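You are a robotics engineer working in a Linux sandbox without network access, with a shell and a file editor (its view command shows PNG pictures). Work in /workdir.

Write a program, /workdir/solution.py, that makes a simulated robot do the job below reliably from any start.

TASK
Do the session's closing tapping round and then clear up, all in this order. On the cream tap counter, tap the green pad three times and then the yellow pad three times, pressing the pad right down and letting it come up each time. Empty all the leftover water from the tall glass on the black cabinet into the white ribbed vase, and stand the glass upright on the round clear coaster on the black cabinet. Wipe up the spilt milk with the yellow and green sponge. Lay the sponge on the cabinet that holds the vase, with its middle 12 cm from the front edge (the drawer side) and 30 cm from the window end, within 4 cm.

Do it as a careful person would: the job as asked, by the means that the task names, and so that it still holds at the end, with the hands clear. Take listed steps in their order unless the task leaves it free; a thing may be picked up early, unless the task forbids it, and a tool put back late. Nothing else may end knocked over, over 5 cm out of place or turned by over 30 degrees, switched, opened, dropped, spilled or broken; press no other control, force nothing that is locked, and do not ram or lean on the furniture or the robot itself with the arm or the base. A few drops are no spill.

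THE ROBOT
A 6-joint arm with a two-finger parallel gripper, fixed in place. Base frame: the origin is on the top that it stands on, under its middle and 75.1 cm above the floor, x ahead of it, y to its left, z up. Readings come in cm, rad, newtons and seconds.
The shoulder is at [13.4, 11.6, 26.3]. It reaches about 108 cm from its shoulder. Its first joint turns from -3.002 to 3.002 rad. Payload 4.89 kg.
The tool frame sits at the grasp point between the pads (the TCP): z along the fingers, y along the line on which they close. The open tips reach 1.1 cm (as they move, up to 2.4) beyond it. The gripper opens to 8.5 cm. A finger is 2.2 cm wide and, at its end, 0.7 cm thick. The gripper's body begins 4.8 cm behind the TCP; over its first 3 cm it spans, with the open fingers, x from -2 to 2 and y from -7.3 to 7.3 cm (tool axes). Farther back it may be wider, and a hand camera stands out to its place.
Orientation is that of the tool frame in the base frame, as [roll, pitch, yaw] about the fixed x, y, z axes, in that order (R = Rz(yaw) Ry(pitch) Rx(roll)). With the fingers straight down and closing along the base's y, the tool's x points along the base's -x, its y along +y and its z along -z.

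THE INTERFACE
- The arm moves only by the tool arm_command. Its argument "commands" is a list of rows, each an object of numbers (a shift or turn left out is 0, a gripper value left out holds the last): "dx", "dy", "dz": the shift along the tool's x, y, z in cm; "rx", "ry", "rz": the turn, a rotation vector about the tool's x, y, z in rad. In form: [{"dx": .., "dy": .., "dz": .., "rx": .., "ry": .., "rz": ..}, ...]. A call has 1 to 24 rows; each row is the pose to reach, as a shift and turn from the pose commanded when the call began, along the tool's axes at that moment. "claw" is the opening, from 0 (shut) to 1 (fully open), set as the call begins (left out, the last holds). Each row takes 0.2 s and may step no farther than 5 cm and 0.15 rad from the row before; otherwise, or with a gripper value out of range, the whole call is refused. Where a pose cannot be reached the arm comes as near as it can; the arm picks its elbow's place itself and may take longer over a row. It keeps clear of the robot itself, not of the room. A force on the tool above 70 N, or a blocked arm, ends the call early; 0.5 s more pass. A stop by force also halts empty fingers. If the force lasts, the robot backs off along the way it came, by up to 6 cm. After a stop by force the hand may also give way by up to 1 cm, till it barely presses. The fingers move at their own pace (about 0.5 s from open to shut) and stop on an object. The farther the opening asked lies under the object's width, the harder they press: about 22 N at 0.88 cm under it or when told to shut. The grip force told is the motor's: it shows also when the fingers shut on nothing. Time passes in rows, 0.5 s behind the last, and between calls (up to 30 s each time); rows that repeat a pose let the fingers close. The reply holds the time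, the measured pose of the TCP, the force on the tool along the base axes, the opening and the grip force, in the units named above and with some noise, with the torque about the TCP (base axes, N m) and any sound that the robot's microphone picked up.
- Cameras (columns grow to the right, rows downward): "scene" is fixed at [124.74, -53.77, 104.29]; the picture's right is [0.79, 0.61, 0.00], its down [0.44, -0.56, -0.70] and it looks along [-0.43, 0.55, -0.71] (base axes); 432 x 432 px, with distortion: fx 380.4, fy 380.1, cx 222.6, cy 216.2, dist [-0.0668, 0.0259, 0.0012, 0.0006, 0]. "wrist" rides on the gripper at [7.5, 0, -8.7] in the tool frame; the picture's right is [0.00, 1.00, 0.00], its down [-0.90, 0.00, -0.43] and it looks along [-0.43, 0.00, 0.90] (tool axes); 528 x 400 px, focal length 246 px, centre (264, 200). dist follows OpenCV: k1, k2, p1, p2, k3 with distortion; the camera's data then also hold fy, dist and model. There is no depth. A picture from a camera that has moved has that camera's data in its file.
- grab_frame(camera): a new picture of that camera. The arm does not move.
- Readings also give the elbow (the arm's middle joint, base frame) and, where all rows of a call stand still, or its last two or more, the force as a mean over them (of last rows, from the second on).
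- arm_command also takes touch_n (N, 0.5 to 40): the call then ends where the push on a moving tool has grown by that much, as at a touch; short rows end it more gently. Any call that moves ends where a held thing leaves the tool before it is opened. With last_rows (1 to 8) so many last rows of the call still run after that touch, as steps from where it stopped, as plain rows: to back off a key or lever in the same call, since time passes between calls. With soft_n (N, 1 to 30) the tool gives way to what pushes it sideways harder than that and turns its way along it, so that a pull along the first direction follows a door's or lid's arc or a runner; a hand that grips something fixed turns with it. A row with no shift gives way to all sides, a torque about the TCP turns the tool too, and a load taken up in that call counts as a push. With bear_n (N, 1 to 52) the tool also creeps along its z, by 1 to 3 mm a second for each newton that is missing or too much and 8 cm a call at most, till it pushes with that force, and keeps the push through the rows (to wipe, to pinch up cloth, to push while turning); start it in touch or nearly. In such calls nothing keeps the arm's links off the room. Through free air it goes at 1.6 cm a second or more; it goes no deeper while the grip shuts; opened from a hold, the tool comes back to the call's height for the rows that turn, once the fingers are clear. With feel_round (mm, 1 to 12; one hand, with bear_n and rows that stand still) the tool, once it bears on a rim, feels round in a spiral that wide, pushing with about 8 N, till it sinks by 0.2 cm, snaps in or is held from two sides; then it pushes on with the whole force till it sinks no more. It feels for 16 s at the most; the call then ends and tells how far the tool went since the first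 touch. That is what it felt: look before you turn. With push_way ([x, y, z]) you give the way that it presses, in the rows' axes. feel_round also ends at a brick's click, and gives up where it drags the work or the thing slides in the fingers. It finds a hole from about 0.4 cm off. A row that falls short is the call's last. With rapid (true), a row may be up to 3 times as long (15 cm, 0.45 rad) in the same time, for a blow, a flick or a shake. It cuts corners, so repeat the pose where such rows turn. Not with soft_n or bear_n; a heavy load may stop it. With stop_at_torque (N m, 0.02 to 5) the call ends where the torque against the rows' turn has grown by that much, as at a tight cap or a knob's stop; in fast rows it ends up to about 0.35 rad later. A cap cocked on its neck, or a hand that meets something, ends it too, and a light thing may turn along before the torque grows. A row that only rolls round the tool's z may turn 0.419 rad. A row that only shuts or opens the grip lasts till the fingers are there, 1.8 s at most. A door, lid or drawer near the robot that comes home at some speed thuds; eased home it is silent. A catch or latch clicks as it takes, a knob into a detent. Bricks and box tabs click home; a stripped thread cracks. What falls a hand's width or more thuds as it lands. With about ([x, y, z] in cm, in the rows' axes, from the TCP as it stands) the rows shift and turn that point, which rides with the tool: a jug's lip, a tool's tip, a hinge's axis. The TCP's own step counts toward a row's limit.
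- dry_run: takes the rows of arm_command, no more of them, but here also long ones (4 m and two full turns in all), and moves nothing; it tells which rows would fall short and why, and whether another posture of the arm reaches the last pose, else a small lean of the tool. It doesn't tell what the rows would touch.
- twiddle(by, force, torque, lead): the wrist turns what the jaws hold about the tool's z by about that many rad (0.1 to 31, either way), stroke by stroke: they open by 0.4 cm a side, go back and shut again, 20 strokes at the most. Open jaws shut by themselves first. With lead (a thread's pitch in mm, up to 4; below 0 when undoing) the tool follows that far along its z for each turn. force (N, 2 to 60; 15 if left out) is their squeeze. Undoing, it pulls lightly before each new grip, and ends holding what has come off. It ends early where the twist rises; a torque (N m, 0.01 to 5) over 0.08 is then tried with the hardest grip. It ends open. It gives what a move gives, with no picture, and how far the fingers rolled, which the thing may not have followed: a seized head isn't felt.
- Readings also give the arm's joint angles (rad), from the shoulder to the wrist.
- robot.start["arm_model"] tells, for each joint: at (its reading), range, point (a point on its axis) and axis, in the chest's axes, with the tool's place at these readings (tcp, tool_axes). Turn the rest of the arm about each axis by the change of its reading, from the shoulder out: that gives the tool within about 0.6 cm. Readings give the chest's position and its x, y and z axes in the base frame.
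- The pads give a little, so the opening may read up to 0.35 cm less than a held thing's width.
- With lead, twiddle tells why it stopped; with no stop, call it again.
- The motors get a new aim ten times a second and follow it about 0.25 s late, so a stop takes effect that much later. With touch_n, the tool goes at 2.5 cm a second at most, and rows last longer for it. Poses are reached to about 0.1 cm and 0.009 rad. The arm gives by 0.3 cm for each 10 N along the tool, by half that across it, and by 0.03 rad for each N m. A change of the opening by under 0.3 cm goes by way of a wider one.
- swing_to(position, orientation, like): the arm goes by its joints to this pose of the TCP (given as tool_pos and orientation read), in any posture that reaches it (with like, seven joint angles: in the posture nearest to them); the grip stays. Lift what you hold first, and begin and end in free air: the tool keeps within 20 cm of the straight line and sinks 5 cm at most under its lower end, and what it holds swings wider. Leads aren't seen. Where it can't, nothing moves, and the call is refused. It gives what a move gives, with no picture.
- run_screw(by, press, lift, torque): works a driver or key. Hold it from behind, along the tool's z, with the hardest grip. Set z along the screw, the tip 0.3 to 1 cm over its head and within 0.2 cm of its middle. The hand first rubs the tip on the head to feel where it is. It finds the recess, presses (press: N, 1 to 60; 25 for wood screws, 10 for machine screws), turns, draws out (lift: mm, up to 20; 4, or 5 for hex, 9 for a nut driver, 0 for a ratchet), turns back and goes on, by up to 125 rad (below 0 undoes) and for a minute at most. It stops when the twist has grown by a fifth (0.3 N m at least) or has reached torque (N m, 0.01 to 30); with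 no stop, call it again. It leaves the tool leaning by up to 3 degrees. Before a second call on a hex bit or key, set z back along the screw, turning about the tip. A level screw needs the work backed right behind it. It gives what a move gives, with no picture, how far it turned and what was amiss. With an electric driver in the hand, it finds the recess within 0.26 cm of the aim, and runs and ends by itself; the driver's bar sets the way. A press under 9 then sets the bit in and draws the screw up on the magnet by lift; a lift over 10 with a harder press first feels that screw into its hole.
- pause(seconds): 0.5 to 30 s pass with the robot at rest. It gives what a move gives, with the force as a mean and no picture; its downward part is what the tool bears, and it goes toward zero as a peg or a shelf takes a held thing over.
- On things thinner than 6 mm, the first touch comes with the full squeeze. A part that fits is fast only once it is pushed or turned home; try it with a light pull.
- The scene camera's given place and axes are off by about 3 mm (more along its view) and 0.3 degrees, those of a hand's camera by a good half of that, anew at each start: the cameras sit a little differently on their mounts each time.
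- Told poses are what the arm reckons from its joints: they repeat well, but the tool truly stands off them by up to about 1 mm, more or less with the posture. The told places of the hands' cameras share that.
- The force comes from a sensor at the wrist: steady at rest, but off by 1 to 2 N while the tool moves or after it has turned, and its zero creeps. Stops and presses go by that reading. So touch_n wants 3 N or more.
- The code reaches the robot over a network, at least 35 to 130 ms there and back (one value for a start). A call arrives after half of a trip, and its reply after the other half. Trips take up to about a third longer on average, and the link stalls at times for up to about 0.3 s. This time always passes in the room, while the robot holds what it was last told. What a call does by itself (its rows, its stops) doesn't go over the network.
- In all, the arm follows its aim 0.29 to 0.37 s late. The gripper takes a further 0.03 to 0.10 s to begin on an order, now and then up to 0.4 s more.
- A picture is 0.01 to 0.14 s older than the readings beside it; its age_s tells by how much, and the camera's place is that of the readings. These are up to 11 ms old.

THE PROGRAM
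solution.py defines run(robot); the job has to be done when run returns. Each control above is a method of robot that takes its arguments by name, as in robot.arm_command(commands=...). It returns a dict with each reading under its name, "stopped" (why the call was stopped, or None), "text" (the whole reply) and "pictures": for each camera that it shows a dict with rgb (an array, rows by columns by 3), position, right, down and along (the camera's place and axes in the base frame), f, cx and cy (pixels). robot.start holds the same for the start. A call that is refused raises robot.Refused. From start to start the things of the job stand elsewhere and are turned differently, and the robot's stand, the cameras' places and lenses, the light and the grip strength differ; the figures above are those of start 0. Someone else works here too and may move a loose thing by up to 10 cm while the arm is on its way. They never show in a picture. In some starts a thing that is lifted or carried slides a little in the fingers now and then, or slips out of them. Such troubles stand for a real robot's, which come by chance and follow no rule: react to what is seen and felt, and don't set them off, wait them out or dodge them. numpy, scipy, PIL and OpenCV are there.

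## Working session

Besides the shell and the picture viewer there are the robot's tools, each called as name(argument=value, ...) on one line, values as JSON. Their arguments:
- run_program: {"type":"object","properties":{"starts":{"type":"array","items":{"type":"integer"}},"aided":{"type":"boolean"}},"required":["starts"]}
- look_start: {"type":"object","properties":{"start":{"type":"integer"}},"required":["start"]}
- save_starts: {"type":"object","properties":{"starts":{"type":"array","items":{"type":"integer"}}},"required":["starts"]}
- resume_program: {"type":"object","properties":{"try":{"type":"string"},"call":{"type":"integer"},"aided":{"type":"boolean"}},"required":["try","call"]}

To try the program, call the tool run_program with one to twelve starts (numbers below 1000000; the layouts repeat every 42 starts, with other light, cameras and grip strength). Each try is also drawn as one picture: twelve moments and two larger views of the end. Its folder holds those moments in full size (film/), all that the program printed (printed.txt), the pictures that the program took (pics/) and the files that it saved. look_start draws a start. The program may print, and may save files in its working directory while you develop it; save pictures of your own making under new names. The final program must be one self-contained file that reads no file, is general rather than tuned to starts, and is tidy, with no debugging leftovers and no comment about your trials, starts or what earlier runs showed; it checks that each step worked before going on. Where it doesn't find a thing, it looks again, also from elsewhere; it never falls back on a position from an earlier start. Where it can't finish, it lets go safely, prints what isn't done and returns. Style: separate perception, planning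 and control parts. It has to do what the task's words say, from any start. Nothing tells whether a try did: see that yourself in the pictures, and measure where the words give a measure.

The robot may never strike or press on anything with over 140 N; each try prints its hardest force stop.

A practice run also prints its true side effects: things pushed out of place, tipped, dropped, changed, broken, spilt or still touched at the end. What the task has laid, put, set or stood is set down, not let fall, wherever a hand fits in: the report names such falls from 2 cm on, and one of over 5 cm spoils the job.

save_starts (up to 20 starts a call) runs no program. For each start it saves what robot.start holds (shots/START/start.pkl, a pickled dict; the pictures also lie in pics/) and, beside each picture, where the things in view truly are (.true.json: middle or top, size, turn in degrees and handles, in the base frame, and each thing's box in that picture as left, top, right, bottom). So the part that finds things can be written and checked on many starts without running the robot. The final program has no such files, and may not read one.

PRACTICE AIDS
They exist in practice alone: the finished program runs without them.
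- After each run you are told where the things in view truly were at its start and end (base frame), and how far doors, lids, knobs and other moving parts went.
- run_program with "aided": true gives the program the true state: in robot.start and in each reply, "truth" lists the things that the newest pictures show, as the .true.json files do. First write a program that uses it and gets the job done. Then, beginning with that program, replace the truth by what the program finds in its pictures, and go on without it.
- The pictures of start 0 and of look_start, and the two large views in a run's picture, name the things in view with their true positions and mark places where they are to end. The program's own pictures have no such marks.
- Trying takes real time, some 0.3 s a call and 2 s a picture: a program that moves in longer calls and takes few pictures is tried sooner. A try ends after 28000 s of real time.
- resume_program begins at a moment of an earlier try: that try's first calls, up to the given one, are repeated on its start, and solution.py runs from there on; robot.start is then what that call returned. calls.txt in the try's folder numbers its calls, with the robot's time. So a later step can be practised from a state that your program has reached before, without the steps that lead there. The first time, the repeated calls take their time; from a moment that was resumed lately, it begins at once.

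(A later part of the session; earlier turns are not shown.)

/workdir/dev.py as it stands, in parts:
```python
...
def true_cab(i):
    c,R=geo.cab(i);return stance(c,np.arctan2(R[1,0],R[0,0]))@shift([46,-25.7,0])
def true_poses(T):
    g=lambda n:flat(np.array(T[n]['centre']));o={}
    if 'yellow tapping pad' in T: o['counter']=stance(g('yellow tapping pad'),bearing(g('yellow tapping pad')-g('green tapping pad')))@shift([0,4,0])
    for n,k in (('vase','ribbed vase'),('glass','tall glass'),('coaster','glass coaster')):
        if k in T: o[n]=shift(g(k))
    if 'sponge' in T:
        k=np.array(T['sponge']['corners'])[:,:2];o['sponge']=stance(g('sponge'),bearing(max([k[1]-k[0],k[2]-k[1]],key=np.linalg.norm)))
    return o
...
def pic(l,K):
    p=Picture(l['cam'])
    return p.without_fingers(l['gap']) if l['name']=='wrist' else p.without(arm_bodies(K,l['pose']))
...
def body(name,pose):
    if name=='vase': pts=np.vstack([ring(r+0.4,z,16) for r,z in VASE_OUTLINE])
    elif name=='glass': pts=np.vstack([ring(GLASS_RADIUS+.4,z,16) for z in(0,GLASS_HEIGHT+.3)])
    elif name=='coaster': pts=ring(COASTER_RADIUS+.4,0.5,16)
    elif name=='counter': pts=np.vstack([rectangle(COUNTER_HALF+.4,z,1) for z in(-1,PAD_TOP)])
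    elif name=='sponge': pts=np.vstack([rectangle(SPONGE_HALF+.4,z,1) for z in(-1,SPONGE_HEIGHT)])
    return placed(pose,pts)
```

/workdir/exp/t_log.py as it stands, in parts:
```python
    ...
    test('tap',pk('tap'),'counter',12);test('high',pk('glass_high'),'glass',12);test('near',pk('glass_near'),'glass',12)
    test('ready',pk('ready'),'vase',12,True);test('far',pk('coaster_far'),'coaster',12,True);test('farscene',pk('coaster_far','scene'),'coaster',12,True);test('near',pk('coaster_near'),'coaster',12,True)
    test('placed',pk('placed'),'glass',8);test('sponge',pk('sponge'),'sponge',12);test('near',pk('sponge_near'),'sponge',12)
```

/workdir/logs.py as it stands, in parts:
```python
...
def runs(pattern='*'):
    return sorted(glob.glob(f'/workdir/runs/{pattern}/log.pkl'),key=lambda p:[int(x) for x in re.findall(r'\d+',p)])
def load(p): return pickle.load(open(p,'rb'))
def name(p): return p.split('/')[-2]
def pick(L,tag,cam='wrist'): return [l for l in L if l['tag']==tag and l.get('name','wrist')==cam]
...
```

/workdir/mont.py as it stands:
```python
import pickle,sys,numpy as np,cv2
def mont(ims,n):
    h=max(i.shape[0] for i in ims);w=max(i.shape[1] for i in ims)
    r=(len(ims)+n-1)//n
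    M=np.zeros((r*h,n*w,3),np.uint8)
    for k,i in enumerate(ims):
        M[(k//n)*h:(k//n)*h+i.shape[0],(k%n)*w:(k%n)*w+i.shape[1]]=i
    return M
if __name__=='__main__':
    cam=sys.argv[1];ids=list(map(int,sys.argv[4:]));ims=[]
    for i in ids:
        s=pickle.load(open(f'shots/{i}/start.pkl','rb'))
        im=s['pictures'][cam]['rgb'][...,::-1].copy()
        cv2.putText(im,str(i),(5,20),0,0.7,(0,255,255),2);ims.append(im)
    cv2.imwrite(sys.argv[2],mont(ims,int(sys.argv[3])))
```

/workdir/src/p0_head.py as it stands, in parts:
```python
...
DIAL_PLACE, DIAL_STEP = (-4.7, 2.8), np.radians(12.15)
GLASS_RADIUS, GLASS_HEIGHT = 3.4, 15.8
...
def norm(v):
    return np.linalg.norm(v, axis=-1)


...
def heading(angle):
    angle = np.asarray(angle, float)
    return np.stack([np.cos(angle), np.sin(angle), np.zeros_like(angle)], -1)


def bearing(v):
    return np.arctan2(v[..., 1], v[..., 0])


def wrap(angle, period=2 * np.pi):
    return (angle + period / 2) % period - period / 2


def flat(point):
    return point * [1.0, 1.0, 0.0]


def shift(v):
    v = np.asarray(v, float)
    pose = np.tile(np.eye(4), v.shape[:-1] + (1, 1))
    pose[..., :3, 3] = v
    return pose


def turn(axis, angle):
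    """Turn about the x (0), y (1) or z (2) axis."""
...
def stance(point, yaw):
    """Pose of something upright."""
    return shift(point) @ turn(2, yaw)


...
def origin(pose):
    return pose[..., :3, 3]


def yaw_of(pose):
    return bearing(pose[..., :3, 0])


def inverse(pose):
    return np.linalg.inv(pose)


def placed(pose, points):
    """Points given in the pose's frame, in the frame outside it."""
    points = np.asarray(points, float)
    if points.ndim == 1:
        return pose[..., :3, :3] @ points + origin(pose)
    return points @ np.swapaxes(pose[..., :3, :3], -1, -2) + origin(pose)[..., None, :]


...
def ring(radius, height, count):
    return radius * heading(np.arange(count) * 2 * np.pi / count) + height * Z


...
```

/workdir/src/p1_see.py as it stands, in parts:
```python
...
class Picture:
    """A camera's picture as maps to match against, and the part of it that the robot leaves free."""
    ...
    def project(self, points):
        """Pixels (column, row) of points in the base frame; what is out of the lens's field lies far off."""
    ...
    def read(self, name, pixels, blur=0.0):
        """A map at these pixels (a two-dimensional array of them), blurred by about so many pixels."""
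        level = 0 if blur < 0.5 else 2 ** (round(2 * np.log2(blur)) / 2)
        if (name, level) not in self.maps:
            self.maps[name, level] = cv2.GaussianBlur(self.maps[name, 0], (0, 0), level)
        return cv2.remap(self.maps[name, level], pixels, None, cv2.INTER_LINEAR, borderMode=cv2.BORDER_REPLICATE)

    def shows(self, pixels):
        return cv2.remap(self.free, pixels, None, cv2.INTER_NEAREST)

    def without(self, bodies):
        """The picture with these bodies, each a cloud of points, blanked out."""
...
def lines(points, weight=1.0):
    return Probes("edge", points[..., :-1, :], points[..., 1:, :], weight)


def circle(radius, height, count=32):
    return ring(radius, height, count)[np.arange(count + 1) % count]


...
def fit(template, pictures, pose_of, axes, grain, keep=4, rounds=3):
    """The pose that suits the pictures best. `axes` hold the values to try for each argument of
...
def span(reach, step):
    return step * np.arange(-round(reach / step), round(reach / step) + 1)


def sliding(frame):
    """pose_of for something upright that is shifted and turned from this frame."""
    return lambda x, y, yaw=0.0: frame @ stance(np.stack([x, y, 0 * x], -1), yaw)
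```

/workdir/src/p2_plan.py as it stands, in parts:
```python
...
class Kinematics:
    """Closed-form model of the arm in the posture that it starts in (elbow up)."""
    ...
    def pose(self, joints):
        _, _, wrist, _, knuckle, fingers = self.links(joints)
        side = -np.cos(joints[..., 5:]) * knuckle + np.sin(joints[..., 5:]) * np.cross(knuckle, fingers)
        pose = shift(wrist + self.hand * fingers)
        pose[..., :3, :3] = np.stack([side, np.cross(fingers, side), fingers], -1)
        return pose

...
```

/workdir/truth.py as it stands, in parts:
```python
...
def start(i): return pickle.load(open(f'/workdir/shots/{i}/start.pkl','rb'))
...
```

```bash
cd /workdir; cat > exp/t_hand.py <<'E'
from dev import *
import sys,mont
ims=[]
for p in logs.runs(sys.argv[1]):
    L=logs.load(p);i=int(logs.name(p).split('start')[1]);K=Kinematics(truth.start(i%42));print(logs.name(p))
    s=logs.pick(L,'shut')[0];az=bearing(s['pose'][:3,2]);grip=inverse(stance(flat(origin(s['pose']))+0.2*heading(az),az))@s['pose']
    for tag in ('shut','held','ready','tilt','poured','back','coaster_far','coaster_near'):
        l=logs.pick(L,tag)[0];P=[Picture(l['cam'])];t=time.time()
        def pose_of(x,z,pitch,y=0,roll=0): return l['pose']@inverse(grip)@shift(np.stack([x,y+0*x,z+grip[2,3]],-1))@turn(1,pitch)@turn(0,roll+0*x)@shift([0,0,-grip[2,3]])
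        f=fit(glass_template,P,pose_of,[span(2,0.25),span(3.5,0.25),span(0.36,0.04)],0.25,4,1)
        base=f.pose
        g=fit(glass_template,P,lambda x,y,z,a,b:base@shift(np.stack([x,y,z+15.8],-1))@turn(1,a)@turn(0,b)@shift([0,0,-15.8]),[span(0.2,0.2)]*3+[span(0.03,0.03)]*2,0.15,2,3)
        T=l['truth']['tall glass'];d=inverse(l['pose']@inverse(grip))
        tilt=lambda m:np.degrees(np.arccos(m[2,2]))
        print(f"  {tag:13s} 3dof {(d[:3,:3]@(placed(f.pose,[0,0,7.9])-T['centre'])).round(2).tolist()} {tilt(f.pose):.1f} {f.agreement:.2f} | 5dof {(d[:3,:3]@(placed(g.pose,[0,0,7.9])-T['centre'])).round(2).tolist()} tilt {tilt(g.pose):.1f} true {T['tilt']} agr {g.agreement:.2f} {time.time()-t:.1f}s") if tag in('shut','ready','tilt','back','coaster_near') else 0
    out=[]
    for l in logs.pick(L,'tap'):
        P=[pic(l,K)];c=fit(counter_template,P,sliding(true_poses(l['truth'])['counter']),[span(1.5,1.5)]*2+[span(.26,0.26)],1.5,2,5)
        n=fit(needle_template,P,sliding(c.pose@shift([*DIAL_PLACE,0])),[span(0.8,0.2)]*2+[span(np.pi,0.1)],0.2,3,3)
        out.append((round(float(wrap(np.radians(211.5)-yaw_of(inverse(c.pose)@n.pose))/DIAL_STEP),2),round(float(n.agreement),2)))
    print('  dial',out)
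E
./py exp/t_hand.py '012*'
```

```text
012_start1
  shut          3dof [0.25, 0.03, -0.12] 0.0 0.59 | 5dof [0.04, -0.15, 0.1] tilt 0.5 true 1 agr 0.72 0.1s
  ready         3dof [0.19, -0.02, -0.08] 1.2 0.67 | 5dof [0.03, -0.11, 0.07] tilt 0.5 true 1 agr 0.76 0.1s
  tilt          3dof [0.15, -0.1, -0.06] 49.6 0.62 | 5dof [0.12, -0.22, -0.18] tilt 50.6 true 50 agr 0.72 0.1s
  back          3dof [-0.0, -0.05, 0.03] 0.3 0.68 | 5dof [0.0, -0.11, 0.01] tilt 0.2 true 1 agr 0.76 0.1s
  coaster_near  3dof [0.05, 0.01, -0.06] 0.4 0.68 | 5dof [0.22, 0.1, -0.04] tilt 1.9 true 0 agr 0.78 0.1s
  dial [(0.1, 0.77), (3.16, 0.78), (6.27, 0.78)]
012_start2
  shut          3dof [0.1, 0.01, -0.12] 1.1 0.62 | 5dof [0.01, 0.12, -0.18] tilt 0.7 true 0 agr 0.73 0.1s
  ready         3dof [0.45, -0.01, -0.26] 3.6 0.63 | 5dof [0.34, 0.2, -0.18] tilt 4.0 true 0 agr 0.70 0.1s
  tilt          3dof [0.06, -0.04, -0.25] 50.1 0.61 | 5dof [0.04, -0.07, -0.22] tilt 50.1 true 50 agr 0.67 0.1s
  back          3dof [0.5, 0.03, -0.31] 2.3 0.64 | 5dof [0.4, -0.07, -0.33] tilt 2.0 true 0 agr 0.69 0.1s
  coaster_near  3dof [0.46, -0.0, -0.4] 2.6 0.58 | 5dof [0.24, -0.11, -0.26] tilt 2.7 true 0 agr 0.70 0.1s
  dial [(-0.02, 0.85), (3.14, 0.84), (6.33, 0.86)]
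012_start3
  shut          3dof [1.06, -0.01, -0.62] 4.6 0.56 | 5dof [0.6, 0.0, -0.37] tilt 2.3 true 0 agr 0.75 0.1s
  ready         3dof [0.98, -0.05, -0.49] 3.3 0.55 | 5dof [0.35, 0.09, -0.29] tilt 0.5 true 0 agr 0.73 0.1s
  tilt          3dof [0.47, 0.05, -0.26] 49.1 0.50 | 5dof [0.26, 0.2, -0.14] tilt 50.3 true 50 agr 0.74 0.1s
  back          3dof [0.69, 0.0, -0.38] 2.4 0.60 | 5dof [0.14, 0.18, -0.17] tilt 0.6 true 0 agr 0.81 0.1s
  coaster_near  3dof [0.99, -0.01, -0.46] 4.6 0.55 | 5dof [0.46, 0.43, -0.24] tilt 3.5 true 0 agr 0.73 0.1s
  dial [(0.04, 0.78), (3.22, 0.78), (6.21, 0.79)]
012_start4
  shut          3dof [-0.28, 0.02, 0.5] 0.0 0.57 | 5dof [-0.34, 0.13, 0.55] tilt 0.8 true 0 agr 0.74 0.1s
  ready         3dof [-0.36, 0.02, 0.34] 1.3 0.66 | 5dof [-0.36, -0.1, 0.36] tilt 1.1 true 2 agr 0.73 0.1s
  tilt          3dof [-0.34, 0.0, 0.28] 49.4 0.57 | 5dof [-0.32, -0.06, 0.3] tilt 50.1 true 49 agr 0.68 0.1s
  back          3dof [-0.41, 0.07, 0.45] 1.4 0.64 | 5dof [-0.44, 0.08, 0.48] tilt 0.9 true 2 agr 0.71 0.1s
  coaster_near  3dof [1.05, 0.06, 0.24] 11.2 0.63 | 5dof [1.01, -0.02, 0.24] tilt 10.6 true 2 agr 0.72 0.1s
  dial [(0.04, 0.83), (3.14, 0.81), (6.27, 0.84)]
012_start5
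  shut          3dof [-0.25, 0.08, 0.12] 0.0 0.58 | 5dof [-0.41, 0.06, 0.08] tilt 0.9 true 0 agr 0.74 0.1s
  ready         3dof [-0.42, 0.1, 0.17] 0.2 0.65 | 5dof [-0.3, 0.22, 0.17] tilt 1.4 true 0 agr 0.72 0.1s
  tilt          3dof [-0.5, 0.05, 0.22] 50.1 0.54 | 5dof [-0.4, 0.08, 0.27] tilt 49.3 true 50 agr 0.63 0.1s
  back          3dof [-0.53, 0.11, 0.27] 0.8 0.73 | 5dof [-0.51, 0.13, 0.25] tilt 0.6 true 0 agr 0.77 0.1s
  coaster_near  3dof [-0.23, -0.03, 0.23] 1.3 0.48 | 5dof [-0.37, -0.07, 0.23] tilt 1.1 true 0 agr 0.64 0.1s
  dial [(0.1, 0.7), (3.16, 0.71), (6.21, 0.71)]
012_start6
  shut          3dof [0.29, -0.03, -0.12] 2.3 0.66 | 5dof [0.2, 0.1, -0.1] tilt 2.0 true 0 agr 0.73 0.1s
  ready         3dof [0.36, -0.03, -0.14] 2.9 0.61 | 5dof [0.51, -0.1, -0.23] tilt 3.6 true 1 agr 0.71 0.1s
  tilt          3dof [-0.17, 0.05, -0.14] 49.9 0.47 | 5dof [-0.09, 0.01, -0.18] tilt 48.6 true 49 agr 0.65 0.1s
  back          3dof [-0.05, -0.07, -0.13] 0.7 0.59 | 5dof [-0.05, -0.02, -0.23] tilt 1.9 true 1 agr 0.68 0.1s
  coaster_near  3dof [0.17, -0.0, -0.16] 4.0 0.57 | 5dof [0.44, -0.16, -0.27] tilt 1.6 true 5 agr 0.67 0.1s
  dial [(-0.02, 0.84), (3.2, 0.83), (6.38, 0.84)]
```

```bash
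cd /workdir; cat > exp/t_rim.py <<'E'
from dev import *
import mont
ims=[]
for i,tag in ((2,'shut'),(3,'shut'),(4,'coaster_near'),(5,'back')):
    L=logs.load(logs.runs(f'012_start{i}')[0]);l=logs.pick(L,tag)[0];P=Picture(l['cam']);c=np.array(l['truth']['tall glass']['centre'])-7.9*Z
    im=cv2.resize(np.clip(l['cam']['rgb'][40:400,90:440,::-1]*1.7,0,255).astype(np.uint8),None,fx=2.4,fy=2.4,interpolation=cv2.INTER_CUBIC)
    for r,z,col in ((3.42,15.8,(0,0,255)),(3.15,15.8,(0,255,255)),(2.6,1.0,(255,255,0))):
        for q in P.project(c+ring(r,z,24)): cv2.circle(im,(int((q[0]-89.5)*2.4),int((q[1]-39.5)*2.4)),2,col,-1)
    ims.append(im)
cv2.imwrite('tmp/a.png',mont.mont(ims,2))
E
./py exp/t_rim.py
```

```text
(no output)
```

View /workdir/tmp/a.png

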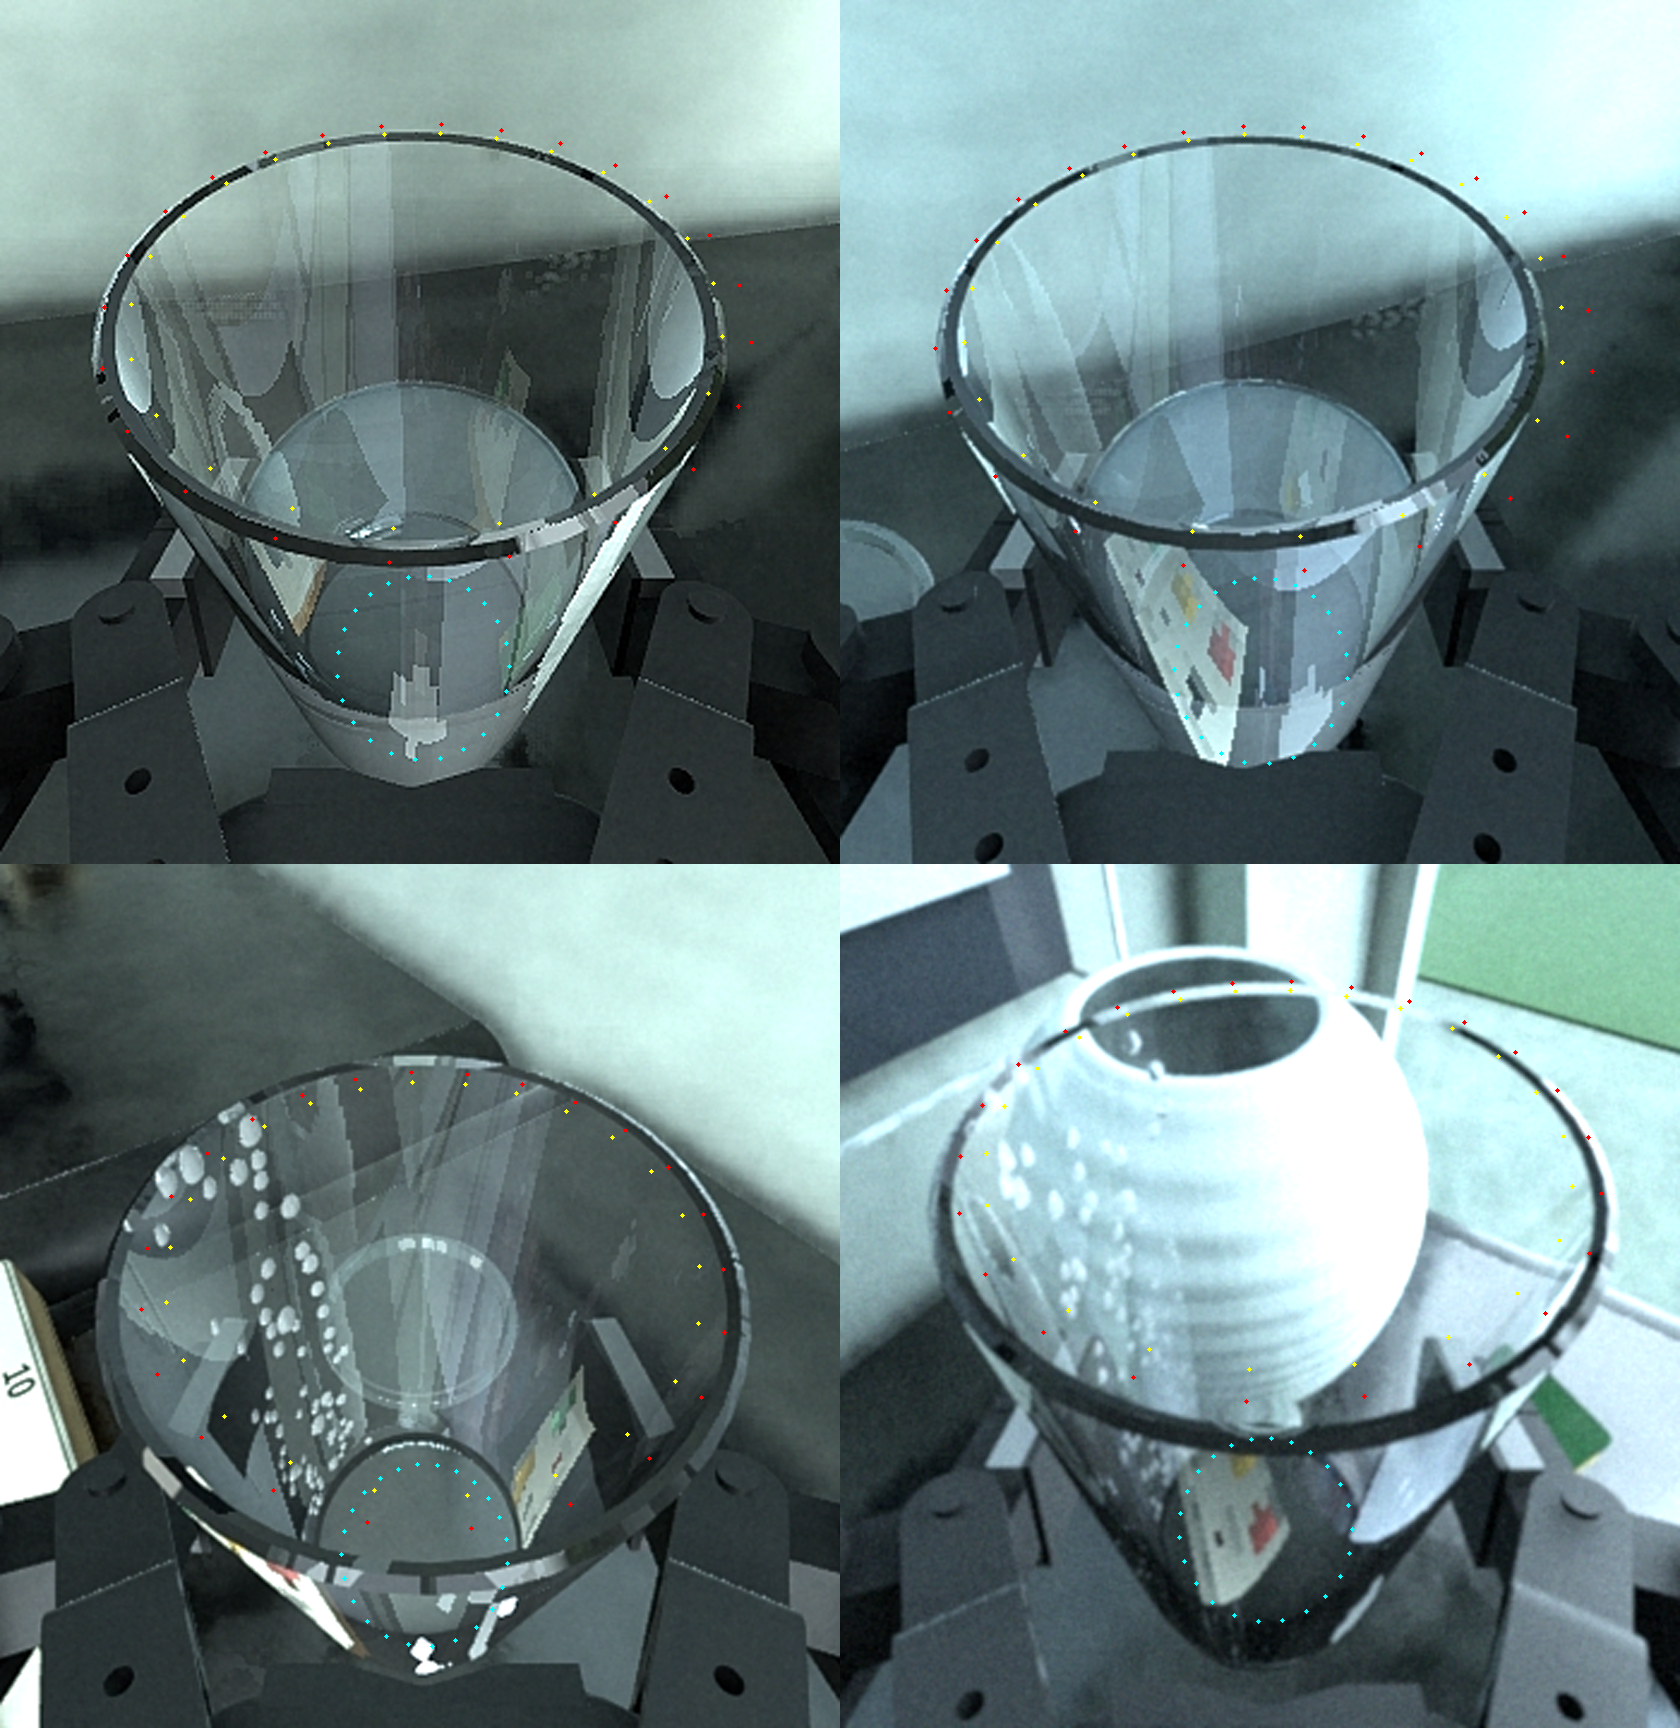

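```bash
cd /workdir; cat > exp/t_hand.py <<'E'
from dev import *
import sys,mont
def make(r1,r2,wl):
    def tmpl(eye):
        graze = np.arccos(np.minimum(GLASS_RADIUS / norm(eye[..., :2]), 1));heights = np.linspace(7, GLASS_HEIGHT - 1, 9)[:, None] * Z
        return [lines(circle(r,GLASS_HEIGHT,48),(1-2*wl)/2) for r in (r1,r2)]+[lines((r2) * heading(bearing(eye) + side * graze)[..., None, :] + heights, wl) for side in (-1, 1)]
    return tmpl
D=[]
for p in logs.runs(sys.argv[1]):
    L=logs.load(p);D.append([(l,Picture(l['cam'])) for l in L if l['name']=='wrist' and l['tag'] in('shut','held','ready','tilt','poured','back','coaster_far','coaster_near')])
for r1,r2,wl,xs in ((3.2,3.42,.1,1),(3.17,3.4,.1,1),(3.22,3.45,.1,1),(3.2,3.42,0,1),(3.2,3.42,.2,1),(3.2,3.42,.1,0),(3.25,3.42,.1,1),(3.2,3.38,.1,1)):
    tm=make(r1,r2,wl);E=[]
    for R in D:
        s,P=R[0];az=bearing(s['pose'][:3,2]);foot=stance(flat(origin(s['pose']))+0.2*heading(az),az)
        b=fit(tm,[P],lambda x,y,z:foot@shift(np.stack([x,y,z],-1)),[span(1.5,0.25),span(0.75,0.25),span(1,0.25)],0.25,4,4)
        seen=inverse(s['pose'])@b.pose;true0=inverse(s['pose'])@stance(np.array(s['truth']['tall glass']['centre'])-7.9*Z,az);pivot=shift(9.5*Z)
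        for l,P in R[1:]:
            def pose_of(x,z,pitch): return l['pose']@seen@pivot@turn(1,pitch)@shift(np.stack([x*xs,0*x,z],-1))@inverse(pivot)
            f=fit(tm,[P],pose_of,[span(.75,0.25),span(3.5,0.25),span(0.3,0.04)],0.25,4,4)
            g=f.pose@inverse(seen)@true0;T=l['truth']['tall glass'];d=inverse(l['pose']@true0)
            E.append(np.r_[(d[:3,:3]@(placed(g,[0,0,7.9])-T['centre']))[[0,2]],np.degrees(np.arccos(g[2,2]))-T['tilt'],f.agreement,b.agreement])
    E=np.array(E);print(r1,r2,wl,xs,'rms',np.sqrt((E[:,:3]**2).mean(0)).round(2),'max',np.abs(E[:,:3]).max(0).round(2),'agr',np.percentile(E[:,3],[0,50]).round(2),E[:,4].mean().round(2))
E
./py exp/t_hand.py '012*'
```

```text
3.2 3.42 0.1 1 rms [0.19 0.09 0.93] max [0.44 0.2  2.35] agr [0.44 0.64] 0.69
3.17 3.4 0.1 1 rms [0.2  0.09 1.  ] max [0.45 0.2  2.61] agr [0.44 0.64] 0.66
3.22 3.45 0.1 1 rms [0.16 0.09 0.97] max [0.43 0.2  2.47] agr [0.43 0.64] 0.66
3.2 3.42 0 1 rms [0.21 0.08 0.97] max [0.62 0.2  2.62] agr [0.43 0.66] 0.7
3.2 3.42 0.2 1 rms [0.23 0.11 1.32] max [0.59 0.39 4.31] agr [0.48 0.64] 0.66
3.2 3.42 0.1 0 rms [0.17 0.08 1.16] max [0.61 0.19 4.22] agr [0.44 0.6 ] 0.69
3.25 3.42 0.1 1 rms [0.2  0.11 0.99] max [0.58 0.27 2.46] agr [0.46 0.64] 0.67
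3.2 3.38 0.1 1 rms [0.2  0.1  1.14] max [0.45 0.22 2.76] agr [0.46 0.64] 0.67
```

```bash
cd /workdir; cat > exp/t_milk.py <<'E'
from dev import *
import sys,mont
def whiteness(pictures, cells, size):
    layers=[]
    for p in pictures:
        px=p.project(cells);light,shown=p.read('light',px,0.7),p.shows(px)>0
        k=np.ones((int(15/size),)*2,np.uint8)
        ground=cv2.dilate(np.where(shown,cv2.erode(np.where(shown,cv2.GaussianBlur(light,(0,0),1),9).astype(np.float32),k),0).astype(np.float32),k)
        layers.append(np.ma.masked_where(~shown,light-ground))
    return np.ma.median(np.ma.array(layers),0)
ims=[]
for p in logs.runs(sys.argv[1]):
    L=logs.load(p);i=int(logs.name(p).split('start')[1]);K=Kinematics(truth.start(i%42));cab=true_cab(i)
    x,y=np.meshgrid(np.arange(-86,-6,0.4),np.arange(51,1,-0.4));cells=placed(cab,np.stack([x,y,0*x],-1))
    for sel in ([l for l in L if l['tag'].startswith('survey')],logs.pick(L,'milk'),logs.pick(L,'start','scene'),logs.pick(L,'end') or logs.pick(L,'sponge')):
        T=true_poses(sel[-1]['truth']);w=whiteness([pic(l,K).without([body(n,T[n]) for n in T if n!='coaster']) for l in sel],cells,0.4)
        im=cv2.applyColorMap(np.clip(w.filled(0)*200,0,255).astype(np.uint8),cv2.COLORMAP_JET);im[w.mask]=0;ims.append(cv2.resize(im,None,fx=2,fy=2))
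cv2.imwrite('tmp/a.png',mont.mont(ims,4))
E
./py exp/t_milk.py '012*'
```

```text
(no output)
```

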